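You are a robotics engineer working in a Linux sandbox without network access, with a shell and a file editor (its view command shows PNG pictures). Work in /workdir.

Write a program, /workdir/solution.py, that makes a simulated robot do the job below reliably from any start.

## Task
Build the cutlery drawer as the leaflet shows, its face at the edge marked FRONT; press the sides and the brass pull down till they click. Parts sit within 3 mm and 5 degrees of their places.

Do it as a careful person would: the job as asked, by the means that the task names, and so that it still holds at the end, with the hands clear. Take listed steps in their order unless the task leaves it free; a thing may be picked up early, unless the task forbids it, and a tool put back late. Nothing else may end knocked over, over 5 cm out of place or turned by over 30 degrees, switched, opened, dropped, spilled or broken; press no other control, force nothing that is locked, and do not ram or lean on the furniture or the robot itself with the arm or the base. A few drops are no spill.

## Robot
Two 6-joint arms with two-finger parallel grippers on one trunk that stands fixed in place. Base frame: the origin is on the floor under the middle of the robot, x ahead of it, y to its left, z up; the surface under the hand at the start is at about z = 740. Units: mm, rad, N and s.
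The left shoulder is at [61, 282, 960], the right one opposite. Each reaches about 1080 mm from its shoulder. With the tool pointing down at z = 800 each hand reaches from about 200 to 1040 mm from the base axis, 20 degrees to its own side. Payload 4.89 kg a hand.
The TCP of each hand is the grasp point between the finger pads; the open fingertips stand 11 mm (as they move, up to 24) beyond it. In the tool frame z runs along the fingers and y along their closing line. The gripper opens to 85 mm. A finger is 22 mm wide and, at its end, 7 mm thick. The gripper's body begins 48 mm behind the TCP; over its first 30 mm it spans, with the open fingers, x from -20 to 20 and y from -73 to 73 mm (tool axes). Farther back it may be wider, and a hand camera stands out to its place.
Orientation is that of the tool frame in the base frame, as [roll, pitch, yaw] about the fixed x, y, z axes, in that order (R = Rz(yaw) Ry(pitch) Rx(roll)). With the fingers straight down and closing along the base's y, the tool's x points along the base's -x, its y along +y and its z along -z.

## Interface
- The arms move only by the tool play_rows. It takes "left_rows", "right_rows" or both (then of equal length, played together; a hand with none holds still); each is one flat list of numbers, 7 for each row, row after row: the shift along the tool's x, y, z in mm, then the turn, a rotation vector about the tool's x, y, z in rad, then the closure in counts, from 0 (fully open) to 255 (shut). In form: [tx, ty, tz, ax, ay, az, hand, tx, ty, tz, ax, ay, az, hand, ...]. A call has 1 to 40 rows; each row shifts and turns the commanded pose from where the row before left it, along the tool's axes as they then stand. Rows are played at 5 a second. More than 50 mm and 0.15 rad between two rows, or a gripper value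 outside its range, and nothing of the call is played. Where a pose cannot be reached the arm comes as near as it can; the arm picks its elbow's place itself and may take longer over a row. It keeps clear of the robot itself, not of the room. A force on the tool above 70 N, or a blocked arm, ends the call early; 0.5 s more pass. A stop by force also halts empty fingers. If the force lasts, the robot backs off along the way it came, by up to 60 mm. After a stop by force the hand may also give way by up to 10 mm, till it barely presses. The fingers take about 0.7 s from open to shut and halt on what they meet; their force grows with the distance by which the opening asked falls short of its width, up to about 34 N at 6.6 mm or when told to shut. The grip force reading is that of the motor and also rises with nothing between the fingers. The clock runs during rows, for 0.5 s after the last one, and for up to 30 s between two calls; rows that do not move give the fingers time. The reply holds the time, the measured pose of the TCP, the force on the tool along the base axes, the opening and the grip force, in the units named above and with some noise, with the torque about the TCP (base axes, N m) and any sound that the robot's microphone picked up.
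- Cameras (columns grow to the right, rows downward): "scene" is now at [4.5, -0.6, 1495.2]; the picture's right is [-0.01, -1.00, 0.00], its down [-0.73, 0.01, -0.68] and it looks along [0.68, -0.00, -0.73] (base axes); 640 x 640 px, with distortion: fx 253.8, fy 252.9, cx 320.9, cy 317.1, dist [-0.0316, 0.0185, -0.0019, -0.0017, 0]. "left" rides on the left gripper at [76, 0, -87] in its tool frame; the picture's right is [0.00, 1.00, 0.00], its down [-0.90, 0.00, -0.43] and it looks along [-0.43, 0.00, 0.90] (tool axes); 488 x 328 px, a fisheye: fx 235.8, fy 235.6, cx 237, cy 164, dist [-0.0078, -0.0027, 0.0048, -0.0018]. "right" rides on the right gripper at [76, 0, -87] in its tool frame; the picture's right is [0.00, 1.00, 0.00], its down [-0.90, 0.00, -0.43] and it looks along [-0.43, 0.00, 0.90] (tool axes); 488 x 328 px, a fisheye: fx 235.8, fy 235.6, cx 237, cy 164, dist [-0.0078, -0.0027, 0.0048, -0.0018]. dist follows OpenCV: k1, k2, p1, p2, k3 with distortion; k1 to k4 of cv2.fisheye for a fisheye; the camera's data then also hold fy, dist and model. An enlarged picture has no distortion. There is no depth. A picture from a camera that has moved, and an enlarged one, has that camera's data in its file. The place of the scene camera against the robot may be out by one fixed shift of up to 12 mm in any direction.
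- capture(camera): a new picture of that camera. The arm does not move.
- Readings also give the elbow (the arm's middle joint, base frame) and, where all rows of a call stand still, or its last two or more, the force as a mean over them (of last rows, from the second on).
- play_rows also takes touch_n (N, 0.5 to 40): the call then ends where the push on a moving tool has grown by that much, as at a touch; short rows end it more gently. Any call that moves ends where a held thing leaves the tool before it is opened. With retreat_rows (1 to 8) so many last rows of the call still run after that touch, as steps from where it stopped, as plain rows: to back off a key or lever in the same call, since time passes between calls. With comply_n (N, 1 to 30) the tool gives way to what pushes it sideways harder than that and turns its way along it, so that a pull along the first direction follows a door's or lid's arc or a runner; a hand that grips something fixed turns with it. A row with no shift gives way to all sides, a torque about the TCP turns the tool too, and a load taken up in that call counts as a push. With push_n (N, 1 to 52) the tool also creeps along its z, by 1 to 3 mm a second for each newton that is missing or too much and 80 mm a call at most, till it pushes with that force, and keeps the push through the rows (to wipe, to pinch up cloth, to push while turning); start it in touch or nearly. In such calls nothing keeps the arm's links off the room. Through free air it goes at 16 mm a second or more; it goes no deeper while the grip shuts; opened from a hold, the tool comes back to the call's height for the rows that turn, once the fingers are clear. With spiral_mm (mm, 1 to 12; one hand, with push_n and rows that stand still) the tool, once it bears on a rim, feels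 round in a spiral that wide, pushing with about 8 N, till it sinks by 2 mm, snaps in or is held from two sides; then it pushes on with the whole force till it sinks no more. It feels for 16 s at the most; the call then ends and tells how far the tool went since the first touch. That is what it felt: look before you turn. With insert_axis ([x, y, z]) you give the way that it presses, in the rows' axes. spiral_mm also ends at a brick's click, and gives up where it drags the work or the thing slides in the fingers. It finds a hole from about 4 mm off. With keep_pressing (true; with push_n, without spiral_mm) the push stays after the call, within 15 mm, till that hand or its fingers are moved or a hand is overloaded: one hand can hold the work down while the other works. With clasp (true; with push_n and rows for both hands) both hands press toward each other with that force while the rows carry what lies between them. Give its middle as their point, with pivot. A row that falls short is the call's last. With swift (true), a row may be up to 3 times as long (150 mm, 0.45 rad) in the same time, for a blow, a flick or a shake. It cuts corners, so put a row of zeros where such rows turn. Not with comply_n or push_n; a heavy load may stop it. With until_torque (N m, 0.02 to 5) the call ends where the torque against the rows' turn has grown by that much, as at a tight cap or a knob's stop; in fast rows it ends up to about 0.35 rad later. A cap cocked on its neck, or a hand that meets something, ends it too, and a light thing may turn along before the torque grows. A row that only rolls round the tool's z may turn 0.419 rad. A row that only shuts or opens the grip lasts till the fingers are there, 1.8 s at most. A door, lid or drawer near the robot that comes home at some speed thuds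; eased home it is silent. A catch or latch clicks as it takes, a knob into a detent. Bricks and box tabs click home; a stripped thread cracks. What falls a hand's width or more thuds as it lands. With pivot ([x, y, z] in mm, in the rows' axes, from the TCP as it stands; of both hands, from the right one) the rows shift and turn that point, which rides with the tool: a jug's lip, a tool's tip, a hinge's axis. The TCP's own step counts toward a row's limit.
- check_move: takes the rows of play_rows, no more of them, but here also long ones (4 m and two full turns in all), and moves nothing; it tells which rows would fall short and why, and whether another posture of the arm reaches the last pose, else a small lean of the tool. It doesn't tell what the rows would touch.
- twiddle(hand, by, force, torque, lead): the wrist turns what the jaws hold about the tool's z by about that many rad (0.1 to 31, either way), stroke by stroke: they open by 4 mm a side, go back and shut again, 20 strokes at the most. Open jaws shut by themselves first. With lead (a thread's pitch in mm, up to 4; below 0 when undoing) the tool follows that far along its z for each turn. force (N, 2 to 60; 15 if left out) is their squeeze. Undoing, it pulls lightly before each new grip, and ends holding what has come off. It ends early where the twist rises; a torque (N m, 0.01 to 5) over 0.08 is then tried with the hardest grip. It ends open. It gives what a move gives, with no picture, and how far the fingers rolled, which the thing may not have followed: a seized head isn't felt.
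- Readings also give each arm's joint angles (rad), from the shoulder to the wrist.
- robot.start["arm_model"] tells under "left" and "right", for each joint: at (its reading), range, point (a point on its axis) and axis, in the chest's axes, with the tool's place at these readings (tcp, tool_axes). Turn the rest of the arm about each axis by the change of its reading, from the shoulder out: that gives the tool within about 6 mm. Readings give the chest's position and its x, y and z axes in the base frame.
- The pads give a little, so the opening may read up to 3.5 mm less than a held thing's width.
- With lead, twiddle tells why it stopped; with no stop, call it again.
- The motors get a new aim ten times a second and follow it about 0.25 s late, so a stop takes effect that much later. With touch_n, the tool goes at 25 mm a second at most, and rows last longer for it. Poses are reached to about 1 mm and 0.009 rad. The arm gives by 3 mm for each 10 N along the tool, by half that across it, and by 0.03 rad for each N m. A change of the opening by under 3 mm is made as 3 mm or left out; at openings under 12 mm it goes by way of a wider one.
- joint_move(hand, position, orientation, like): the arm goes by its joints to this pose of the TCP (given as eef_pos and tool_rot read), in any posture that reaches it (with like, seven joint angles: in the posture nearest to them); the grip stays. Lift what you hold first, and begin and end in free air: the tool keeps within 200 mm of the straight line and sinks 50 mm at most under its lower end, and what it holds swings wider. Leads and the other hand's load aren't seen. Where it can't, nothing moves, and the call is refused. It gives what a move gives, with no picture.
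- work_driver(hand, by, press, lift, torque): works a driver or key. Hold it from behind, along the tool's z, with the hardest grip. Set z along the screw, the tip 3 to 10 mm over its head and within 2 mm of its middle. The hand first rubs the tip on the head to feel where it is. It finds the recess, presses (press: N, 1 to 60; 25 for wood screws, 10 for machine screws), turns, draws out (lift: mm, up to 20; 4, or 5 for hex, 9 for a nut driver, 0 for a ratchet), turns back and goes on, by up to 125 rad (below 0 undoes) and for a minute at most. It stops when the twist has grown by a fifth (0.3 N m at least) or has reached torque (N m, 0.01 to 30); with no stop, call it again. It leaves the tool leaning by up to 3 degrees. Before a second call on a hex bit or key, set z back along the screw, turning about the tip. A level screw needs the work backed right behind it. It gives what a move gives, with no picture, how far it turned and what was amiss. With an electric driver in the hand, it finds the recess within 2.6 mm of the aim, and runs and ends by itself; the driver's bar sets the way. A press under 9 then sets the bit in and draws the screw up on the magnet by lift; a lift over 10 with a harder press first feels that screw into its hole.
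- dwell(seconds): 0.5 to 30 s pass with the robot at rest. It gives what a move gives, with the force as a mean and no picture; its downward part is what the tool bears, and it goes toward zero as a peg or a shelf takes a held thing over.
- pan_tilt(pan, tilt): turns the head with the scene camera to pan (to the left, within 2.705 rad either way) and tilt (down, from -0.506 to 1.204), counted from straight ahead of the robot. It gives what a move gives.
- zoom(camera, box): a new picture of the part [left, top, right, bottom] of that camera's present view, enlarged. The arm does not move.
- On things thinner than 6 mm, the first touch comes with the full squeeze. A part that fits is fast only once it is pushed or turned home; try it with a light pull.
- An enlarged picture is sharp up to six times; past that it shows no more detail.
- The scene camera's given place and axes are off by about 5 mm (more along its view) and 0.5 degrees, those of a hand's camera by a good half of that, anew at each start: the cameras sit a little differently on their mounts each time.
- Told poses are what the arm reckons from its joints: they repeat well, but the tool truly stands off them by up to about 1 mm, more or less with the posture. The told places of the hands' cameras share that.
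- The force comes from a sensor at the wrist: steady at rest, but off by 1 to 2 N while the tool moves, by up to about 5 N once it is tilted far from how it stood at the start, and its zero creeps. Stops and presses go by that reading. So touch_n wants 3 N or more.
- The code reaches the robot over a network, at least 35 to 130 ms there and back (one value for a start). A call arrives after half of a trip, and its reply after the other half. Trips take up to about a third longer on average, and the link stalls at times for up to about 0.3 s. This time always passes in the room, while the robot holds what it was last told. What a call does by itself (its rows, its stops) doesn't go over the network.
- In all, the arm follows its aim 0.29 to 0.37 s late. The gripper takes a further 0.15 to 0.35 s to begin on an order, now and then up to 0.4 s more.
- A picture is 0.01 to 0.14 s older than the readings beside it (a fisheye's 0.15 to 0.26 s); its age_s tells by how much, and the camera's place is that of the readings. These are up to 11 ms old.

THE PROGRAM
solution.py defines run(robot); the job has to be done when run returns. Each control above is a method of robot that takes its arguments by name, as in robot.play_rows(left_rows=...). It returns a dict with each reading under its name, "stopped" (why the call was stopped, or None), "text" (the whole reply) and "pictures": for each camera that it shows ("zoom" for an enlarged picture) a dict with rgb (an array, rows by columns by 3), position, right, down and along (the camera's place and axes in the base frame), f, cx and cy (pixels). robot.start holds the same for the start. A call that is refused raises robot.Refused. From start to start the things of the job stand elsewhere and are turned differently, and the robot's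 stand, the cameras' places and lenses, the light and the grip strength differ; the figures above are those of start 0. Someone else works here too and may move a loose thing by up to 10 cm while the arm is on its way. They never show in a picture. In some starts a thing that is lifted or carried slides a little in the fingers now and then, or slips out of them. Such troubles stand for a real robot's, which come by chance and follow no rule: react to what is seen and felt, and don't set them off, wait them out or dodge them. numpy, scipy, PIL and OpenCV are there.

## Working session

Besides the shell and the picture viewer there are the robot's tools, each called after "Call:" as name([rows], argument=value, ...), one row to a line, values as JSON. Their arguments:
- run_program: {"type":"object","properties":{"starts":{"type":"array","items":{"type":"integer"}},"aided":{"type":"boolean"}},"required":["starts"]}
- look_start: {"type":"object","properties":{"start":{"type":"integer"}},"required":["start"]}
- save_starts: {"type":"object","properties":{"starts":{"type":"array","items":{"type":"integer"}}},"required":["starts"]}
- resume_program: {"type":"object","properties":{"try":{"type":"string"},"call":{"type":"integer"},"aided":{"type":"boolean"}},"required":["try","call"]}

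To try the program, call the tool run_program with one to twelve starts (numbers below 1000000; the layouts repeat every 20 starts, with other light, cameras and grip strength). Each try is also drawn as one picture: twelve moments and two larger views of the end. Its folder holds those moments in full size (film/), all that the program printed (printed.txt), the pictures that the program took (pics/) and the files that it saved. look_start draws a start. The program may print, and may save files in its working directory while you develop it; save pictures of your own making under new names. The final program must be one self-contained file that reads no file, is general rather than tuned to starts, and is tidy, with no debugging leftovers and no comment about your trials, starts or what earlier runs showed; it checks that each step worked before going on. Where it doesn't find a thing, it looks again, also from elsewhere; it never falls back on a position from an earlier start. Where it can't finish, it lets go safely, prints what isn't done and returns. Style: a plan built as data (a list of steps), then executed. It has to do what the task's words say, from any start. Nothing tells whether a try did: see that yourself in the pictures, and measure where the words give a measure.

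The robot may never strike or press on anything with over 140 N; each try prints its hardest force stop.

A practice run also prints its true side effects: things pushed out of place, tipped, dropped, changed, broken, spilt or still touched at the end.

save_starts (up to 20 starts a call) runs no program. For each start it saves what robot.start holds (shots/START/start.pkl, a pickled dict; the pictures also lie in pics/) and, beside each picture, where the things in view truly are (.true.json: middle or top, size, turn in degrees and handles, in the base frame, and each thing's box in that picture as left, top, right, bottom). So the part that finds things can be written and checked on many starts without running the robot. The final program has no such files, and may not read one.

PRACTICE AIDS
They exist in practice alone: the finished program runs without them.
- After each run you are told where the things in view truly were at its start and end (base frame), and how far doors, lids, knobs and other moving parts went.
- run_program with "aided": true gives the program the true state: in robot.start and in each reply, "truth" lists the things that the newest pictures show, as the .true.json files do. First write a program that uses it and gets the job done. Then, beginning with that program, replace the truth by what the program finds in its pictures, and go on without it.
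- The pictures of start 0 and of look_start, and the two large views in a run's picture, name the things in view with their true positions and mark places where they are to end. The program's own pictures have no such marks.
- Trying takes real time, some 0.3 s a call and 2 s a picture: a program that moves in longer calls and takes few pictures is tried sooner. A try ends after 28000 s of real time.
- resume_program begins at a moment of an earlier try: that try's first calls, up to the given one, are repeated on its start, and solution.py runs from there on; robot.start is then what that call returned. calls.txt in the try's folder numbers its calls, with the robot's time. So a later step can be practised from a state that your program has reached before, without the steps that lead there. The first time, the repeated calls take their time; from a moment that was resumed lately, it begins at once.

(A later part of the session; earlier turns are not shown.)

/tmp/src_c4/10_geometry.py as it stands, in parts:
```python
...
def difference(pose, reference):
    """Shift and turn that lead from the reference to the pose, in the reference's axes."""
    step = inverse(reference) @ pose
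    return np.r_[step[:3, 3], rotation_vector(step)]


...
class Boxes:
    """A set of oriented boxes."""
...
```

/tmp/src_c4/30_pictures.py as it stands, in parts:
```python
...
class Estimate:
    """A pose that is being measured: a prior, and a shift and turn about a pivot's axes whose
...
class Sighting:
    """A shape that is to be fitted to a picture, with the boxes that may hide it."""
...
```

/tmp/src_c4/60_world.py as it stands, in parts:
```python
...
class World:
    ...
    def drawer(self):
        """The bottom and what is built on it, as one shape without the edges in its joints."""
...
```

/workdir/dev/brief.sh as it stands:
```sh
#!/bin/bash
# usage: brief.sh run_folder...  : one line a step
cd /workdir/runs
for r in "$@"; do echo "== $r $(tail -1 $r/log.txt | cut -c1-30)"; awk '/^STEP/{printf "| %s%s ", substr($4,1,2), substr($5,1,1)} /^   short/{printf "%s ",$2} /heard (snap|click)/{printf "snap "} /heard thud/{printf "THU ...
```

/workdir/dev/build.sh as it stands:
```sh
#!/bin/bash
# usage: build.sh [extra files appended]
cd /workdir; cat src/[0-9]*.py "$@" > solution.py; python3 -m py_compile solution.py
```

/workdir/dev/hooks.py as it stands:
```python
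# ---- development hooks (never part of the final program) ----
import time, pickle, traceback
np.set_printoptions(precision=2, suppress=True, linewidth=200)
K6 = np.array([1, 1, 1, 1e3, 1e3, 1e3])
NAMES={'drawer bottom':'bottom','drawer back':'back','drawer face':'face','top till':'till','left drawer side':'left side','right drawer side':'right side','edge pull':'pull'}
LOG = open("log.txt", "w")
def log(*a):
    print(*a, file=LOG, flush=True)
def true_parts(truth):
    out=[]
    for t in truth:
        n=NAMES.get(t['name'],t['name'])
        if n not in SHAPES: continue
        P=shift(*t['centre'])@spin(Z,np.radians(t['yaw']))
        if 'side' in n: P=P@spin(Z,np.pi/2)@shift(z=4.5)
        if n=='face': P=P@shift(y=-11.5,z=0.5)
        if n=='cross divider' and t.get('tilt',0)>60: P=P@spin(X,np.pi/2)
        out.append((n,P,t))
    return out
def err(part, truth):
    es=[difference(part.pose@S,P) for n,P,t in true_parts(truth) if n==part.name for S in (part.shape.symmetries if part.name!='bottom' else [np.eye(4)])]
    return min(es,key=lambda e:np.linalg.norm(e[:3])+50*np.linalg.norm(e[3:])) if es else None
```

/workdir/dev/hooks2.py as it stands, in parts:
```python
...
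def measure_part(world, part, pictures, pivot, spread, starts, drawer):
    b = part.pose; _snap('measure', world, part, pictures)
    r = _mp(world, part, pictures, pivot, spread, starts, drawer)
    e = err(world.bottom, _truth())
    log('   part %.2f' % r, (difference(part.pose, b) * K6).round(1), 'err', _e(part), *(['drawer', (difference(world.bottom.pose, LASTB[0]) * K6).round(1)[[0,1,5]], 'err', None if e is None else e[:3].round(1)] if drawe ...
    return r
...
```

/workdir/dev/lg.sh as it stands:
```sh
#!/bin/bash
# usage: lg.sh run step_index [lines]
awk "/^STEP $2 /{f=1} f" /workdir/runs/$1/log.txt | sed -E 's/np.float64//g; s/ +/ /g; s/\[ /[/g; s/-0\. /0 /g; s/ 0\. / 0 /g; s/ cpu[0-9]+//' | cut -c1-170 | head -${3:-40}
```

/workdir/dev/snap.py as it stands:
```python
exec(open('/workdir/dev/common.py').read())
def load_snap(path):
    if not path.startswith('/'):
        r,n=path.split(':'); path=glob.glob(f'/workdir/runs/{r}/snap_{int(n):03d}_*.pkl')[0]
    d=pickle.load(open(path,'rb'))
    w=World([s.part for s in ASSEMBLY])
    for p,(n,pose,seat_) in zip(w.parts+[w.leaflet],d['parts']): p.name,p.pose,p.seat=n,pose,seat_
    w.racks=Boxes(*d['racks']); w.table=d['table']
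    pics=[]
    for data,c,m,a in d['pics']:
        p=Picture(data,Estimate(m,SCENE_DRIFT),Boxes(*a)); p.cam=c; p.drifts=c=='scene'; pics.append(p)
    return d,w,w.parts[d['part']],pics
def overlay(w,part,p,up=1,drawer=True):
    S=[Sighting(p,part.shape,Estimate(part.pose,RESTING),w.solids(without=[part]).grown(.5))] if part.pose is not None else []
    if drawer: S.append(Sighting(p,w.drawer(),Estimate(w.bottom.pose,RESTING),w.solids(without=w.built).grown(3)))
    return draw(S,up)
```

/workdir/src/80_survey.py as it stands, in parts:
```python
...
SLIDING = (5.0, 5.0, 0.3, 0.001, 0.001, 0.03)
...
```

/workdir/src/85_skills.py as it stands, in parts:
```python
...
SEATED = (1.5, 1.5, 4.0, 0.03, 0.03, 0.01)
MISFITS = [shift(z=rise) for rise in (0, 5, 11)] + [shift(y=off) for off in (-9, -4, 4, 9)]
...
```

```bash
cd /workdir; bash dev/lg.sh 017_start73 14 50; sed -E 's/np.float64//g; s/ +/ /g' runs/017_start73/log.txt | cut -c1-200 | head -50
```

```text
STEP 14 #517 till
[859s #517] build_in till
[859s #517] pick till
 scores ((0.92), (0.92))
 confirm [-0.1 0.9 0.3 -2. -1.2 0.2] err [1.1 -0.6 0.3 0.1 2. 6.3]
 scores ((0.88), (0.84))
 confirm [-0.2 -0.3 -0.2 0.3 -1.1 -2.5] err [1.2 -0.3 0.1 -0.2 3.1 3.8]
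transfer right 2.1361680393104727
[880s #529] insert right till 
 ~ {} tool [-0.1 92.9 131.9] F [0.7 0.5 0 ] open 6.0 till (array([-0.3, 87.5, 106.7]), 1)
 ~ {} tool [3.5 90.5 131.4] F [0. -0.4 -0.1] open 6.0 till (array([-1.3, 87.4, 106.7]), 1)
 drawer 0.61
 part 0.72 [0 0.1 -3.9 24.2 0 0 ] err [1.1 0 -0.3 -24.4 1.5 -2. ] drawer [1. 0.1 -0.2] err [0.9 -1. -0.1]
 ~ {} tool [0.3 92.1 115.2] F [0.6 0.4 0.4] open 6.0 till (array([0.7, 87.7, 90.1]), 1)
 drawer 0.61
 part 0.67 [0 0.3 -0.5 0.1 -0.1 0 ] err [-0.3 -0.8 -0.5 -0.6 -1.4 -4.8] drawer [0.1 0.7 -1.9] err [1. -0.2 0.3]
 ~ {} tool [0 91.2 115.7] F [0.7 0.4 0.1] open 6.0 till (array([0.4, 86.9, 90.7]), 1)
 drawer 0.61
 part 0.69 [0 0 -0.3 0 0 0 ] err [-0.3 -1. -0.9 -0.6 -1.4 -4.7] drawer [-0.1 -0.1 0.3] err [0.9 -0.3 0.3]
 ~ {} tool [0.1 91.4 116. ] F [0.6 0 0.1] open 6.0 till (array([0.5, 87. , 90.7]), 1)
 ~ {} tool [0.3 91.2 116.5] F [0.5 0.5 0 ] open 6.0 till (array([0.5, 87. , 91.7]), 1)
 ~ {'touch_n': 8} tool [0. 91.5 113. ] F [0.2 0 0. ] open 6.0 till (array([-0.5, 86.9, 87.7]), 1)
 ~ {'touch_n': 20} tool [0.1 92.7 107. ] F [1.5 -0.2 -0.3] open 6.0 till (array([-0.6, 87.9, 81.7]), 1)
 rim 23 force [1.5 -0.2 -0.3] [0.05 0.21 0.05] None
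 ~ {'touch_n': 20} tool [0 92.7 86.8] F [0.6 -0.6 3.1] open 6.0 till (array([0.4, 88. , 61.7]), 0)
 short -1.1
 ~ {} tool [-0.2 93.4 85.5] F [1.1 0.1 0.5] open 20.0 till (array([0.4, 88. , 61.7]), 0)
 ~ {} tool [0.6 100.2 105.1] F [1. -0.3 -0.2] open 20.0 till (array([0.4, 88. , 61.7]), 0)
[908s #558] secure till till
[908s #558] inspect till 
 drawer 0.66
 part 0.79 [-0.9 0.4 -1.1 3.6 -1.7 0.1] err [0.3 -0.8 -1.1 -3.6 1.7 -4.1] drawer [0.4 -0.6 1. ] err [1.3 -0.9 0.1]
 off [-0.4 0.2 -1.2 3.6 -1.7 1.1]
end 910 561 cpu 8.648769945
STEP 14 #517 till
[859s #517 cpu1] build_in till
[859s #517 cpu1] pick till
 scores ((0.92), (0.92))
 confirm [-0.1 0.9 0.3 -2. -1.2 0.2] err [ 1.1 -0.6 0.3 0.1 2. 6.3]
 scores ((0.88), (0.84))
 confirm [-0.2 -0.3 -0.2 0.3 -1.1 -2.5] err [ 1.2 -0.3 0.1 -0.2 3.1 3.8]
transfer right 2.1361680393104727
[880s #529 cpu2] insert right till 
 ~ {} tool [ -0.1 92.9 131.9] F [0.7 0.5 0. ] open 6.0 till (array([ -0.3, 87.5, 106.7]), 1)
 ~ {} tool [ 3.5 90.5 131.4] F [ 0. -0.4 -0.1] open 6.0 till (array([ -1.3, 87.4, 106.7]), 1)
 drawer 0.61
 part 0.72 [-0. 0.1 -3.9 24.2 -0. -0. ] err [ 1.1 -0. -0.3 -24.4 1.5 -2. ] drawer [ 1. 0.1 -0.2] err [ 0.9 -1. -0.1]
 ~ {} tool [ 0.3 92.1 115.2] F [0.6 0.4 0.4] open 6.0 till (array([ 0.7, 87.7, 90.1]), 1)
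 drawer 0.61
 part 0.67 [-0. 0.3 -0.5 0.1 -0.1 0. ] err [-0.3 -0.8 -0.5 -0.6 -1.4 -4.8] drawer [ 0.1 0.7 -1.9] err [ 1. -0.2 0.3]
 ~ {} tool [ -0. 91.2 115.7] F [0.7 0.4 0.1] open 6.0 till (array([ 0.4, 86.9, 90.7]), 1)
 drawer 0.61
 part 0.69 [-0. 0. -0.3 -0. -0. 0. ] err [-0.3 -1. -0.9 -0.6 -1.4 -4.7] drawer [-0.1 -0.1 0.3] err [ 0.9 -0.3 0.3]
 ~ {} tool [ 0.1 91.4 116. ] F [0.6 0. 0.1] open 6.0 till (array([ 0.5, 87. , 90.7]), 1)
 ~ {} tool [ 0.3 91.2 116.5] F [0.5 0.5 0. ] open 6.0 till (array([ 0.5, 87. , 91.7]), 1)
 ~ {'touch_n': 8} tool [ 0. 91.5 113. ] F [0.2 0. 0. ] open 6.0 till (array([-0.5, 86.9, 87.7]), 1)
 ~ {'touch_n': 20} tool [ 0.1 92.7 107. ] F [ 1.5 -0.2 -0.3] open 6.0 till (array([-0.6, 87.9, 81.7]), 1)
 rim 23 force [ 1.5 -0.2 -0.3] [0.05 0.21 0.05] None
 ~ {'touch_n': 20} tool [-0. 92.7 86.8] F [ 0.6 -0.6 3.1] open 6.0 till (array([ 0.4, 88. , 61.7]), 0)
 short -1.1
 ~ {} tool [-0.2 93.4 85.5] F [1.1 0.1 0.5] open 20.0 till (array([ 0.4, 88. , 61.7]), 0)
 ~ {} tool [ 0.6 100.2 105.1] F [ 1. -0.3 -0.2] open 20.0 till (array([ 0.4, 88. , 61.7]), 0)
[908s #558 cpu7] secure till till
[908s #558 cpu7] inspect till 
 drawer 0.66
 part 0.79 [-0.9 0.4 -1.1 3.6 -1.7 0.1] err [ 0.3 -0.8 -1.1 -3.6 1.7 -4.1] drawer [ 0.4 -0.6 1. ] err [ 1.3 -0.9 0.1]
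 off [-0.4 0.2 -1.2 3.6 -1.7 1.1]
end 910 561 cpu 8.648769945
```

```bash
cd /workdir; export OMP_NUM_THREADS=1 OPENBLAS_NUM_THREADS=1; cat > /tmp/a.py <<'E'
exec(open('/workdir/dev/snap.py').read())
for c in (546,554):
    d,w,part,pics=load_snap(f'016_start73:{c}')
    seat_=part.pose; dr=[Sighting(p,w.drawer(),e,Boxes()) for e in [Estimate(w.bottom.pose,SLIDING)] for p in pics]
    s=measure_part(w,part,pics,part.pose,SEATED,MISFITS,dr); print(s,(difference(part.pose,seat_)*K6).round(1))
E
python3 /tmp/a.py; bash dev/build.sh dev/hooks.py dev/hooks2.py; python3 -c "import solution"
```

```text
0.7737916857653051 [-1.3  8.6 -0.2 -1.5 -2.3  4. ]
0.9024112965446013 [-1.3  8.9 -0.9 -2.3 -1.4  5.3]
```

Call:
run_program(starts=[61,69,80,82,83,84,85,88,92,95,96,98], aided=true)

```text
start 61: the simulator could not run this start; take another

start 69: the program ran to its end; ended at 971 s after 491 calls; force stops 0; side effects: none; picture: runs/018_start69/film.png
truly, at the start (base frame, mm): drawer bottom middle [689.0, 104.0, 746.0], turned -94.0 degrees; inner front middle [625.0, -245.0, 784.0], turned -90.0 degrees; drawer back middle [670.0, -245.0, 784.0], turned -90.0 degrees; cross divider middle [692.0, 50.0, 774.0], turned 167.0 degrees; long divider middle [715.0, 360.0, 772.0], turned 0.0 degrees; long divider middle [715.0, 398.0, 772.0], turned 0.0 degrees; long divider middle [715.0, 436.0, 772.0], turned 0.0 degrees; short divider middle [669.0, 474.0, 772.0], turned 0.0 degrees; short divider middle [761.0, 474.0, 772.0], turned 0.0 degrees; drawer face middle [732.0, -245.0, 797.0], turned -90.0 degrees; top till middle [891.0, -259.0, 751.0], turned -109.0 degrees; left drawer side middle [715.0, 319.0, 779.0], turned -90.0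 degrees; right drawer side middle [715.0, 275.0, 779.0], turned -90.0 degrees; edge pull middle [1008.0, 349.0, 748.0], turned 148.0 degrees
truly, at the end (base frame, mm): drawer bottom middle [668.0, 70.0, 746.0], turned -91.0 degrees; inner front middle [545.0, 71.0, 786.0], turned -91.0 degrees; drawer back middle [791.0, 69.0, 786.0], turned -91.0 degrees; cross divider middle [726.0, 70.0, 774.0], turned -90.0 degrees; long divider middle [636.0, 128.0, 774.0], turned -1.0 degrees; long divider middle [635.0, 70.0, 774.0], turned 0.0 degrees; long divider middle [635.0, 12.0, 774.0], turned -1.0 degrees; short divider middle [759.0, 108.0, 774.0], turned -1.0 degrees; short divider middle [758.0, 31.0, 774.0], turned -1.0 degrees; drawer face middle [534.0, 71.0, 790.0], turned -91.0 degrees; top till middle [756.0, 69.0, 808.0], turned -91.0 degrees; left drawer side middle [669.0, 193.0, 782.0], turned -91.0 degrees; right drawer side middle [667.0, -53.0, 782.0], turned -91.0 degrees; edge pull middle [513.0, 71.0, 829.0], turned -91.0 degrees

start 80: the simulator could not run this start; take another

start 82: the simulator could not run this start; take another

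start 83: the program ran to its end; ended at 1360 s after 762 calls; force stops 0; side effects: none; picture: runs/018_start83/film.png
truly, at the start (base frame, mm): drawer bottom middle [888.0, -49.0, 746.0], turned 178.0 degrees; inner front middle [775.0, -395.0, 784.0], turned -90.0 degrees; drawer back middle [820.0, -395.0, 784.0], turned -90.0 degrees; cross divider middle [667.0, -134.0, 762.0], turned -117.0 degrees; long divider middle [865.0, 210.0, 772.0], turned 0.0 degrees; long divider middle [865.0, 248.0, 772.0], turned 0.0 degrees; long divider middle [865.0, 286.0, 772.0], turned 0.0 degrees; short divider middle [819.0, 324.0, 772.0], turned 0.0 degrees; short divider middle [911.0, 324.0, 772.0], turned 0.0 degrees; drawer face middle [882.0, -395.0, 797.0], turned -90.0 degrees; top till middle [1106.0, -342.0, 751.0], turned 36.0 degrees; left drawer side middle [865.0, 169.0, 779.0], turned -90.0 degrees; right drawer side middle [865.0, 125.0, 779.0], turned -90.0 degrees; edge pull middle [861.0, 440.0, 748.0], turned -165.0 degrees
truly, at the end (base frame, mm): drawer bottom middle [741.0, -59.0, 746.0], turned 174.0 degrees; inner front middle [754.0, 63.0, 786.0], turned 174.0 degrees; drawer back middle [727.0, -182.0, 786.0], turned 174.0 degrees; cross divider middle [734.0, -117.0, 774.0], turned 174.0 degrees; long divider middle [802.0, -34.0, 774.0], turned -96.0 degrees; long divider middle [744.0, -27.0, 774.0], turned -96.0 degrees; long divider middle [686.0, -21.0, 774.0], turned -96.0 degrees; short divider middle [769.0, -153.0, 774.0], turned -96.0 degrees; short divider middle [692.0, -144.0, 774.0], turned -96.0 degrees; drawer face middle [755.0, 74.0, 790.0], turned 174.0 degrees; top till middle [732.0,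 -146.0, 808.0], turned -6.0 degrees; left drawer side middle [863.0, -73.0, 782.0], turned 174.0 degrees; right drawer side middle [619.0, -46.0, 782.0], turned 174.0 degrees; edge pull middle [757.0, 95.0, 829.0], turned 173.0 degrees

start 84: the program ran to its end; ended at 1554 s after 774 calls; force stops 0; side effects: none; picture: runs/018_start84/film.png
truly, at the start (base frame, mm): drawer bottom middle [834.0, -102.0, 746.0], turned -92.0 degrees; inner front middle [775.0, -445.0, 784.0], turned -90.0 degrees; drawer back middle [820.0, -445.0, 784.0], turned -90.0 degrees; cross divider middle [864.0, -257.0, 762.0], turned -4.0 degrees; long divider middle [865.0, 160.0, 772.0], turned 0.0 degrees; long divider middle [865.0, 198.0, 772.0], turned 0.0 degrees; long divider middle [865.0, 236.0, 772.0], turned 0.0 degrees; short divider middle [819.0, 274.0, 772.0], turned 0.0 degrees; short divider middle [911.0, 274.0, 772.0], turned 0.0 degrees; drawer face middle [936.0, -435.0, 787.0], turned 93.0 degrees; left drawer side middle [865.0, 119.0, 779.0], turned -90.0 degrees; right drawer side middle [865.0, 75.0, 779.0], turned -90.0 degrees; edge pull middle [873.0, 357.0, 748.0], turned 84.0 degrees
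truly, at the end (base frame, mm): drawer bottom middle [747.0, -98.0, 746.0], turned -91.0 degrees; inner front middle [623.0, -95.0, 786.0], turned -91.0 degrees; drawer back middle [870.0, -100.0, 786.0], turned -91.0 degrees; cross divider middle [805.0, -99.0, 774.0], turned -92.0 degrees; long divider middle [715.0, -39.0, 774.0], turned -1.0 degrees; long divider middle [714.0, -97.0, 774.0], turned -1.0 degrees; long divider middle [712.0, -155.0, 774.0], turned -1.0 degrees; short divider middle [838.0, -61.0, 774.0], turned -1.0 degrees; short divider middle [837.0, -139.0, 774.0], turned -1.0 degrees; drawer face middle [614.0, -95.0, 790.0], turned -91.0 degrees; top till middle [1025.0, -521.0, 751.0], turned -87.0 degrees; left drawer side middle [750.0, 25.0, 782.0], turned -91.0 degrees; right drawer side middle [744.0, -221.0, 782.0], turned -91.0 degrees; edge pull middle [873.0, 357.0, 748.0], turned 84.0 degrees
Given up: no hand can take the pull to its seat. Not done: building in the pull, building in the till.

start 85: the program ran to its end; ended at 1155 s after 608 calls; force stops 0; side effects: none; picture: runs/018_start85/film.png
truly, at the start (base frame, mm): drawer bottom middle [804.0, -21.0, 746.0], turned -87.0 degrees; inner front middle [675.0, -345.0, 784.0], turned -90.0 degrees; drawer back middle [720.0, -345.0, 784.0], turned -90.0 degrees; cross divider middle [535.0, -127.0, 762.0], turned 87.0 degrees; long divider middle [765.0, 260.0, 772.0], turned 0.0 degrees; long divider middle [765.0, 298.0, 772.0], turned 0.0 degrees; long divider middle [765.0, 336.0, 772.0], turned 0.0 degrees; short divider middle [719.0, 374.0, 772.0], turned 0.0 degrees; short divider middle [811.0, 374.0, 772.0], turned 0.0 degrees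; drawer face middle [782.0, -345.0, 797.0], turned -90.0 degrees; top till middle [935.0, -387.0, 751.0], turned 158.0 degrees; left drawer side middle [765.0, 219.0, 779.0], turned -90.0 degrees; right drawer side middle [765.0, 175.0, 779.0], turned -90.0 degrees; edge pull middle [956.0, 201.0, 748.0], turned 111.0 degrees
truly, at the end (base frame, mm): drawer bottom middle [671.0, -45.0, 746.0], turned -92.0 degrees; inner front middle [547.0, -41.0, 786.0], turned -92.0 degrees; drawer back middle [794.0, -49.0, 786.0], turned -92.0 degrees; cross divider middle [729.0, -47.0, 774.0], turned -92.0 degrees; long divider middle [641.0, 14.0, 774.0], turned -2.0 degrees; long divider middle [639.0, -44.0, 774.0], turned -2.0 degrees; long divider middle [637.0, -102.0, 774.0], turned -2.0 degrees; short divider middle [763.0, -10.0, 774.0], turned -1.0 degrees; short divider middle [761.0, -87.0, 774.0], turned -2.0 degrees; drawer face middle [537.0, -41.0, 790.0], turned -92.0 degrees; top till middle [759.0, -47.0, 808.0], turned -92.0 degrees; left drawer side middle [675.0, 78.0, 782.0], turned -92.0 degrees; right drawer side middle [667.0, -168.0, 782.0], turned -92.0 degrees; edge pull middle [516.0, -40.0, 829.0], turned -92.0 degrees

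start 88: the program ran to its end; ended at 1081 s after 562 calls; force stops 0; side effects: none; picture: runs/018_start88/film.png
truly, at the start (base frame, mm): drawer bottom middle [694.0, -77.0, 746.0], turned 99.0 degrees; inner front middle [725.0, -395.0, 784.0], turned -90.0 degrees; drawer back middle [770.0, -395.0, 784.0], turned -90.0 degrees; cross divider middle [726.0, -234.0, 762.0], turned -179.0 degrees; long divider middle [815.0, 210.0, 772.0], turned 0.0 degrees; long divider middle [815.0, 248.0, 772.0], turned 0.0 degrees; long divider middle [815.0, 286.0, 772.0], turned 0.0 degrees; short divider middle [769.0, 324.0, 772.0], turned 0.0 degrees; short divider middle [861.0, 324.0, 772.0], turned 0.0 degrees; drawer face middle [898.0, -395.0, 787.0], turned 87.0 degrees; top till middle [1068.0, -407.0, 751.0], turned 96.0 degrees; left drawer side middle [815.0, 169.0, 779.0], turned -90.0 degrees; right drawer side middle [815.0, 125.0, 779.0], turned -90.0 degrees; edge pull middle [920.0, -75.0, 748.0], turned -153.0 degrees
truly, at the end (base frame, mm): drawer bottom middle [695.0, -77.0, 746.0], turned 99.0 degrees; inner front middle [817.0, -59.0, 786.0], turned 99.0 degrees; drawer back middle [573.0, -96.0, 786.0], turned 99.0 degrees; cross divider middle [637.0, -86.0, 774.0], turned 99.0 degrees; long divider middle [736.0, -130.0, 774.0], turned 9.0 degrees; long divider middle [718.0, -16.0, 774.0], turned 9.0 degrees; long divider middle [727.0, -73.0, 774.0], turned 9.0 degrees; short divider middle [611.0, -130.0, 774.0], turned 9.0 degrees; short divider middle [599.0, -53.0, 774.0], turned 9.0 degrees; drawer face middle [827.0, -57.0, 790.0], turned 99.0 degrees; top till middle [608.0, -91.0, 808.0], turned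 99.0 degrees; left drawer side middle [713.0, -199.0, 782.0], turned 99.0 degrees; right drawer side middle [676.0, 44.0, 782.0], turned 99.0 degrees; edge pull middle [848.0, -54.0, 829.0], turned 99.0 degrees

start 92: the program ran to its end; ended at 1131 s after 571 calls; force stops 0; side effects: none; picture: runs/018_start92/film.png
truly, at the start (base frame, mm): drawer bottom middle [629.0, -112.0, 746.0], turned 178.0 degrees; inner front middle [625.0, -445.0, 784.0], turned -90.0 degrees; drawer back middle [670.0, -445.0, 784.0], turned -90.0 degrees; cross divider middle [519.0, -386.0, 762.0], turned 58.0 degrees; long divider middle [715.0, 160.0, 772.0], turned 0.0 degrees; long divider middle [715.0, 198.0, 772.0], turned 0.0 degrees; long divider middle [715.0, 236.0, 772.0], turned 0.0 degrees; short divider middle [669.0, 274.0, 772.0], turned 0.0 degrees; short divider middle [761.0, 274.0, 772.0], turned 0.0 degrees; drawer face middle [732.0, -445.0, 797.0], turned -90.0 degrees; top till middle [883.0, -400.0, 751.0], turned 91.0 degrees; left drawer side middle [715.0, 119.0, 779.0], turned -90.0 degrees; right drawer side middle [715.0, 75.0, 779.0], turned -90.0 degrees; edge pull middle [840.0, 349.0, 748.0], turned -9.0 degrees
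truly, at the end (base frame, mm): drawer bottom middle [622.0, -129.0, 746.0], turned 178.0 degrees; inner front middle [626.0, -6.0, 786.0], turned 178.0 degrees; drawer back middle [619.0, -252.0, 786.0], turned 178.0 degrees; cross divider middle [621.0, -187.0, 774.0], turned 178.0 degrees; long divider middle [682.0, -98.0, 774.0], turned -92.0 degrees; long divider middle [624.0, -97.0, 774.0], turned -92.0 degrees; long divider middle [566.0, -95.0, 774.0], turned -92.0 degrees; short divider middle [659.0, -221.0, 774.0], turned -92.0 degrees; short divider middle [581.0, -219.0, 774.0], turned -92.0 degrees; drawer face middle [627.0, 4.0, 790.0], turned 178.0 degrees; top till middle [620.0, -217.0, 808.0], turned 178.0 degrees; left drawer side middle [745.0, -133.0, 782.0], turned 178.0 degrees; right drawer side middle [499.0, -126.0, 781.0], turned 179.0 degrees; edge pull middle [628.0, 25.0, 829.0], turned 178.0 degrees

start 95: the program ran to its end; ended at 930 s after 489 calls; force stops 0; side effects: none; picture: runs/018_start95/film.png
truly, at the start (base frame, mm): drawer bottom middle [783.0, -29.0, 746.0], turned -100.0 degrees; inner front middle [725.0, -345.0, 784.0], turned -90.0 degrees; drawer back middle [770.0, -345.0, 784.0], turned -90.0 degrees; cross divider middle [617.0, -324.0, 762.0], turned -93.0 degrees; long divider middle [815.0, 260.0, 772.0], turned 0.0 degrees; long divider middle [815.0, 298.0, 772.0], turned 0.0 degrees; long divider middle [815.0, 336.0, 772.0], turned 0.0 degrees; short divider middle [769.0, 374.0, 772.0], turned 0.0 degrees; short divider middle [861.0, 374.0, 772.0], turned 0.0 degrees; drawer face middle [832.0, -345.0, 797.0], turned -90.0 degrees; top till middle [986.0,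 -425.0, 751.0], turned 53.0 degrees; left drawer side middle [815.0, 219.0, 779.0], turned -90.0 degrees; right drawer side middle [815.0, 175.0, 779.0], turned -90.0 degrees; edge pull middle [635.0, 302.0, 748.0], turned -104.0 degrees
truly, at the end (base frame, mm): drawer bottom middle [730.0, -4.0, 746.0], turned -93.0 degrees; inner front middle [607.0, 3.0, 786.0], turned -93.0 degrees; drawer back middle [853.0, -9.0, 786.0], turned -93.0 degrees; cross divider middle [788.0, -6.0, 774.0], turned -93.0 degrees; long divider middle [700.0, 56.0, 774.0], turned -3.0 degrees; long divider middle [697.0, -2.0, 774.0], turned -3.0 degrees; long divider middle [694.0, -60.0, 774.0], turned -3.0 degrees; short divider middle [822.0, 31.0, 774.0], turned -3.0 degrees; short divider middle [819.0, -47.0, 774.0], turned -2.0 degrees; drawer face middle [597.0, 3.0, 790.0], turned -93.0 degrees; top till middle [818.0, -7.0, 808.0], turned 87.0 degrees; left drawer side middle [736.0, 119.0, 782.0], turned -93.0 degrees; right drawer side middle [724.0, -126.0, 782.0], turned -93.0 degrees; edge pull middle [576.0, 4.0, 829.0], turned -93.0 degrees

start 96: the program ran to its end; ended at 945 s after 492 calls; force stops 0; side effects: none; picture: runs/018_start96/film.png
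truly, at the start (base frame, mm): drawer bottom middle [708.0, -55.0, 746.0], turned -87.0 degrees; inner front middle [625.0, -395.0, 784.0], turned -90.0 degrees; drawer back middle [670.0, -395.0, 784.0], turned -90.0 degrees; cross divider middle [580.0, -395.0, 772.0], turned -90.0 degrees; long divider middle [715.0, 210.0, 772.0], turned 0.0 degrees; long divider middle [715.0, 248.0, 772.0], turned 0.0 degrees; long divider middle [715.0, 286.0, 772.0], turned 0.0 degrees; short divider middle [669.0, 324.0, 772.0], turned 0.0 degrees; short divider middle [761.0, 324.0, 772.0], turned 0.0 degrees; drawer face middle [732.0, -395.0, 797.0], turned -90.0 degrees; top till middle [838.0, -354.0, 751.0], turned -110.0 degrees; left drawer side middle [715.0, 169.0, 779.0], turned -90.0 degrees; right drawer side middle [715.0, 125.0, 779.0], turned -90.0 degrees; edge pull middle [775.0, 401.0, 748.0], turned 86.0 degrees
truly, at the end (base frame, mm): drawer bottom middle [640.0, -93.0, 746.0], turned -85.0 degrees; inner front middle [517.0, -103.0, 786.0], turned -85.0 degrees; drawer back middle [762.0, -83.0, 786.0], turned -85.0 degrees; cross divider middle [697.0, -88.0, 774.0], turned -85.0 degrees; long divider middle [602.0, -38.0, 774.0], turned 5.0 degrees; long divider middle [607.0, -96.0, 774.0], turned 5.0 degrees; long divider middle [612.0, -154.0, 774.0], turned 5.0 degrees; short divider middle [726.0, -47.0, 774.0], turned 5.0 degrees; short divider middle [733.0, -124.0, 774.0], turned 5.0 degrees; drawer face middle [506.0, -104.0, 790.0], turned -85.0 degrees; top till middle [726.0, -86.0, 808.0], turned -85.0 degrees; left drawer side middle [629.0, 30.0, 782.0], turned -85.0 degrees; right drawer side middle [650.0, -216.0, 782.0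], turned -85.0 degrees; edge pull middle [485.0, -106.0, 829.0], turned -85.0 degrees

start 98: the program ran to its end; ended at 1210 s after 666 calls; force stops 0; side effects: none; picture: runs/018_start98/film.png
truly, at the start (base frame, mm): drawer bottom middle [673.0, 20.0, 746.0], turned -3.0 degrees; inner front middle [625.0, -295.0, 784.0], turned -90.0 degrees; drawer back middle [670.0, -295.0, 784.0], turned -90.0 degrees; cross divider middle [477.0, -164.0, 762.0], turned -101.0 degrees; long divider middle [715.0, 310.0, 772.0], turned 0.0 degrees; long divider middle [715.0, 348.0, 772.0], turned 0.0 degrees; long divider middle [715.0, 386.0, 772.0], turned 0.0 degrees; short divider middle [669.0, 424.0, 772.0], turned 0.0 degrees; short divider middle [761.0, 424.0, 772.0], turned 0.0 degrees; drawer face middle [732.0, -295.0, 797.0], turned -90.0 degrees; top till middle [956.0, -303.0, 751.0], turned 133.0 degrees; left drawer side middle [715.0, 269.0, 779.0], turned -90.0 degrees; right drawer side middle [715.0, 225.0, 779.0], turned -90.0 degrees; edge pull middle [877.0, 378.0, 748.0], turned -34.0 degrees; leaflet middle [1028.0, 30.0, 873.0], turned -92.0 degrees
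truly, at the end (base frame, mm): drawer bottom middle [672.0, 19.0, 746.0], turned -3.0 degrees; inner front middle [666.0, -104.0, 786.0], turned -3.0 degrees; drawer back middle [678.0, 142.0, 786.0], turned -3.0 degrees; cross divider middle [675.0, 77.0, 774.0], turned -3.0 degrees; long divider middle [612.0, -10.0, 774.0], turned -93.0 degrees; long divider middle [728.0, -16.0, 774.0], turned -93.0 degrees; long divider middle [670.0, -13.0, 774.0], turned -93.0 degrees; short divider middle [638.0, 112.0, 774.0], turned -93.0 degrees; short divider middle [715.0, 107.0, 774.0], turned -93.0 degrees; drawer face middle [666.0, -114.0, 790.0], turned -3.0 degrees; top till middle [677.0, 108.0, 808.0], turned 177.0 degrees; left drawer side middle [550.0, 26.0, 782.0], turned -3.0 degrees; right drawer side middle [795.0, 13.0, 782.0], turned -3.0 degrees; edge pull middle [665.0, -135.0, 829.0], turned -3.0 degrees
```

```bash
cd /workdir; bash dev/brief.sh $(cd runs; ls -d 018_*); ls runs/018_start61 2>/dev/null | head
```

```text
== 018_start61 [150s #70 cpu46] insert left l
|  |  set_down drag | les 
== 018_start69 end 971 491 cpu 183.590640956
|  |  set_down drag | les 2.0 press snap | ris 1.5 press snap | inf -0.5 | ba -0.1 | crd -0.3 | lod -0.0 | lod -0.2 | lod -0.4 | shd -0.6 | shd -0.4 | fa -0.6 | pu drag find 1.4 press snap | ti -0.7 |  
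== 018_start80 [55s #29 cpu46] pick  cross di
|  |  
== 018_start82 [51s #27 cpu47] look_for inner
|  
== 018_start83 end 1360 762 cpu 230.536269531
|  |  set_down drag | les 7.5 9.6 6.7 <the left side doesn't go in> 10.0 9.0 9.2 <the left side doesn't go in> 9.4 9.2 9.8 <the left side doesn't go in> 9.4 9.4 9.6 <the left side doesn't go in> 9.5 9.7 9.5 <the left side doesn't go in> 9.7 9.5 10.0 <the left side doesn't go in> 10.0 9.7 9.7 <the left side doesn't go in> 9.5 1.8 press snap | ris 1.2 press snap | inf 0.1 | ba 0.3 | crd -0.3 | lod -1.1 | lod -1.3 | lod -0.8 | shd -0.6 | shd -1.0 | fa 0.0 | pu -0.9 press snap | ti -0.1 |  
== 018_start84 end 1554 774 cpu 415.072673866
|  |  set_down drag | les 2.3 press snap | ris 9.0 9.2 9.5 <the right side doesn't go in> 9.4 8.4 9.3 <the right side doesn't go in> 1.6 press snap | inf 65.2 65.2 33.2 <the inner front doesn't go in> 0.7 | ba <the back isn't where it was> find 0.2 | crd 0.5 | lod 4.4 -0.4 press | lod -0.5 | lod 4.3 5.2 -0.7 | shd -0.2 | shd 0.1 | fa -0.3 | pu <no hand can take the pull to its seat> find <no hand can take the pull to its seat> find <no hand can take the pull to its seat> find <no hand can take the pull to its seat> find <no hand can take the pull to its seat> find <no hand can take the pull to its seat> find <no hand can take the pull to its seat> find <no hand can take the pull to its seat> find <no hand can take the pull to its seat> find <no hand can take the pull to its seat> find <no hand can take the pull to its seat> find <no hand can take the pull to its seat> |  
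== 018_start85 end 1155 608 cpu 210.904644875
|  |  set_down drag | les 7.1 1.4 press snap | ris 1.9 press snap | inf 0.3 | ba 64.8 64.9 64.6 <the back doesn't go in> 0.3 | crd -0.0 | lod -0.5 | lod 0.4 | lod 0.8 | shd <the short divider slipped out of the left hand> find 0.2 | shd 0.8 press | fa -0.5 | pu set_down <the pull slipped out of the left hand> find 0.4 press snap | ti <the till slipped out of the right hand> find 0.0 |  
== 018_start88 end 1081 562 cpu 207.340466232
|  |  set_down set_down <the cross divider slipped out of the right hand> find set_down | les 1.0 press snap | ris 1.0 press snap | inf -0.3 | ba -0.6 | crd -0.2 | lod -0.1 | lod 4.9 -0.0 | lod -0.3 | shd -0.1 | shd -0.2 | fa 4.2 -0.7 | pu 0.8 press snap | ti <the till isn't where it was> find -0.3 |  
== 018_start92 end 1131 571 cpu 226.863480788
|  |  set_down drag | les 1.7 press snap | ris 1.5 press snap | inf 64.5 FORCE FORCE 49.5 snap 0.0 | ba 0.2 | crd 51.8 -0.4 | lod 0.8 | lod 1.1 | lod 0.7 | shd -0.1 | shd 0.5 | fa 0.3 press | pu <no hand can take the pull to its seat> find 1.3 press snap | ti <the till isn't where it was> find -0.6 |  
== 018_start95 end 930 489 cpu 172.650858314
|  |  drag | les 1.3 press snap | ris 1.6 press snap | inf 0.2 | ba 0.3 | crd -0.2 | lod 0.4 | lod -0.3 | lod -0.4 | shd 0.1 | shd 0.0 | fa -0.3 | pu 0.8 press snap | ti <the till slipped out of the right hand> find -0.2 |  
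== 018_start96 end 945 492 cpu 209.083424013
|  |  drag | les 1.4 press snap | ris 1.3 press snap | inf -0.1 | ba 0.4 | crd 49.0 -0.5 | lod -0.2 | lod -0.4 | lod -0.3 | shd -0.3 | shd 0.3 | fa -0.4 | pu -0.5 press snap | ti -0.5 |  
== 018_start98 end 1210 666 cpu 235.118619858
|  |  set_down | les 1.2 press snap | ris 8.7 8.0 8.2 <the right side doesn't go in> 8.4 8.5 8.5 <the right side doesn't go in> 8.2 8.4 8.0 <the right side doesn't go in> <the right side slipped out of the left hand> find hand_over 1.1 press snap | inf 0.2 | ba 0.5 | crd -0.0 | lod 66.3 -1.5 | lod 42.7 -1.0 | lod -1.3 | shd 0.5 | shd 44.0 -1.1 | fa 0.2 | pu 3.4 press snap | ti -0.8 |  
log.txt
pics
printed.txt
snap_033_confirm.pkl
snap_035_confirm.pkl
snap_044_measure.pkl
snap_063_confirm.pkl
snap_065_confirm.pkl
solution.py
state_00.pkl
```

```bash
cd /workdir; free -m | head -2; dmesg 2>/dev/null | tail -3; tail -3 runs/018_start80/log.txt runs/018_start82/log.txt runs/018_start61/log.txt| cut -c1-150; cat runs/018_start80/printed.txt | head -5; bash dev/lg.sh 018_start83 2 34 | grep -v "drawer 0"; bash dev/lg.sh 018_start98 3 26 | grep -v "drawer 0"
```

```text
               total        used        free      shared  buff/cache   available
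Mem:            3984         373        2779          13        1067        3611
STEP 2 #84 left side
[254s #84] build_in left side
[254s #84] pick left side
 scores ((0.8), (0.8))
 confirm [0.2 -0.8 0.4 -4.9 0.3 -1.7] err [-1.1 -0.9 0.8 -0.2 0.2 1.2]
 scores ((0.84), (0.82))
 confirm [-2.1 0.1 0.9 -0.1 1.3 0.9] err [-3.2 -0.9 1.7 -0.3 1.5 2.1]
transfer left 4.190892046104739
[278s #96] insert left left side 
 part 0.54 [0 0 -0.9 0.1 -3.7 0 ] err [-2.3 -0.8 0.1 1.6 -6.3 3.5] drawer [0.1 -0.1 -0.6] err [1.2 0.5 0 ]
 part 0.50 [0.1 0 -0.2 0.1 1.2 0 ] err [-2.4 -0.7 0.3 1.7 -5.1 5.5] drawer [-0.1 -0.1 0.3] err [1.2 0.4 0 ]
 rim 9 force [-0.7 3.7 4.6] [-0.03 -0.05 -0.01] None
 short 7.5
 part 0.49 [0.2 0 0 0 1.9 0 ] err [-2.4 -0.8 0.2 1.6 -3.1 5.5] drawer [-0.1 1. -3.1] err [1.1 0.4 0.1]
 part 0.52 [-0.3 0 0.6 0 0.4 0.1] err [-2.5 -1. 0.7 1.6 -2.8 5.5] drawer [-0.6 0 -0.2] err [0.6 0.3 0 ]
 rim 9 force [-1.1 0.3 10.4] [0.11 0.03 0 ] None
 short 9.6
 part 0.51 [0.1 0 -0.1 0 0.7 0 ] err [-2.9 -0.1 0 1.6 -2. -3.5] drawer [-0.2 -0.1 0 ] err [0.4 0.2 0 ]
 part 0.49 [0. 0 -1. 0 -0.1 -0.1] err [-2.7 -0.1 -0.3 1.6 -2.1 -3.6] drawer [0.8 0.1 -0.1] err [1.2 0.3 0 ]
 rim 9 force [0.9 2.5 5. ] [0.07 -0.14 -0.09] None
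 short 6.7
SETBACK the left side doesn't go in
[329s #132] get_clear
[330s #133] build_in left side
[333s #135] pick left side
transfer left 0.9265412103972362
[333s #135] insert left left side 
STEP 3 #81 right side
[165s #81] build_in right side
[165s #81] pick right side
 scores ((0.79), (0.79))
 confirm [-0.8 -1.9 0.2 -1.8 1. -1.1] err [-2.7 -1.5 1.4 0.3 0.3 2.3]
 scores ((0.67), (0.88))
 confirm [0.5 1. 0.2 0.1 0.2 0.7] err [-2.2 -0.5 1.6 0.4 0.5 2.9]
transfer left 0.2652877372838759
[186s #91] insert left right side 
 part 0.61 [0. 0 -1.2 0.1 0.5 0 ] err [-2. 0.3 -0.2 3.7 5.1 4.2] drawer [-0.6 -0.4 0.4] err [-0.5 0.5 0.2]
 part 0.69 [-0.2 0 -0.3 0.1 2.7 0.1] err [-1.7 -0.1 -0.5 3.7 6.8 1.3] drawer [0.1 0.2 0.2] err [-0.4 0.7 0.1]
 rim 9 force [0.5 -2.1 6.9] [0.11 0.07 0.03] None
 short 8.7
 part 0.65 [-0.1 0 0 0.1 -2.6 0.1] err [-2.1 -0.2 -0.3 3.8 4.2 1.4] drawer [-0.1 -0.1 -0.2] err [-0.5 0.5 0.1]
 part 0.67 [0.1 0 -0.5 0 -0.2 0.1] err [-2.2 -0.3 -0.5 3.8 4. 1.6] drawer [0.2 0 -0.1] err [-0.3 0.5 0.1]
 rim 9 force [-0.3 -1.5 7.5] [0.08 0.04 0.01] None
 short 8.0
 part 0.65 [-0.1 0 0.5 0.1 -0.8 0.1] err [-2.5 -0.2 -0.1 3.9 3.2 1.7] drawer [-0.2 0.1 0.1] err [-0.6 0.6 0.2]
 part 0.69 [0.1 0 -0.3 0 -0.4 0.1] err [-2.6 0 -0.9 3.9 2.7 1.8] drawer [0 0 -0.1] err [-0.6 0.6 0.1]
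 rim 9 force [-1.7 -1.8 7.5] [0.05 0.16 0.03] Nonetail: option used in invalid context -- 3
```

```bash
cd /workdir; export OMP_NUM_THREADS=1 OPENBLAS_NUM_THREADS=1; ls runs/018_start83/snap_1[01]*measure* runs/018_start98/snap_{09,10}*measure*; cat > dev/v2.py <<'E'
# full pictures of a snap with the part's and the drawer's edges after re-running the measure
exec(open('/workdir/dev/snap.py').read())
rows=[]
for a in sys.argv[1:]:
    d,w,part,pics=load_snap(a); row=[]
    for p in pics:
        up=720/p.size[1] if p.cam!='scene' else 720/p.size[1]
        im=overlay(w,part,p,up); row.append(np.uint8(255*(im/255.)**0.7))
    rows.append(np.hstack([row[0],row[-1]]))
cv2.imwrite('/workdir/pics/v.png',np.vstack(rows)[...,::-1])
E
python3 dev/v2.py 018_start83:$(ls runs/018_start83/snap_1*measure* | sed -n 2p | grep -o '[0-9]\{3\}_m' | cut -c1-3) 018_start98:$(ls runs/018_start98/snap_{09,10}*measure* | sed -n 2p | grep -o '[0-9]\{3\}_m' | cut -c1-3)
```

```text
runs/018_start83/snap_102_measure.pkl
runs/018_start83/snap_110_measure.pkl
runs/018_start83/snap_113_measure.pkl
runs/018_start98/snap_094_measure.pkl
runs/018_start98/snap_097_measure.pkl
runs/018_start98/snap_105_measure.pkl
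runs/018_start98/snap_108_measure.pkl
```

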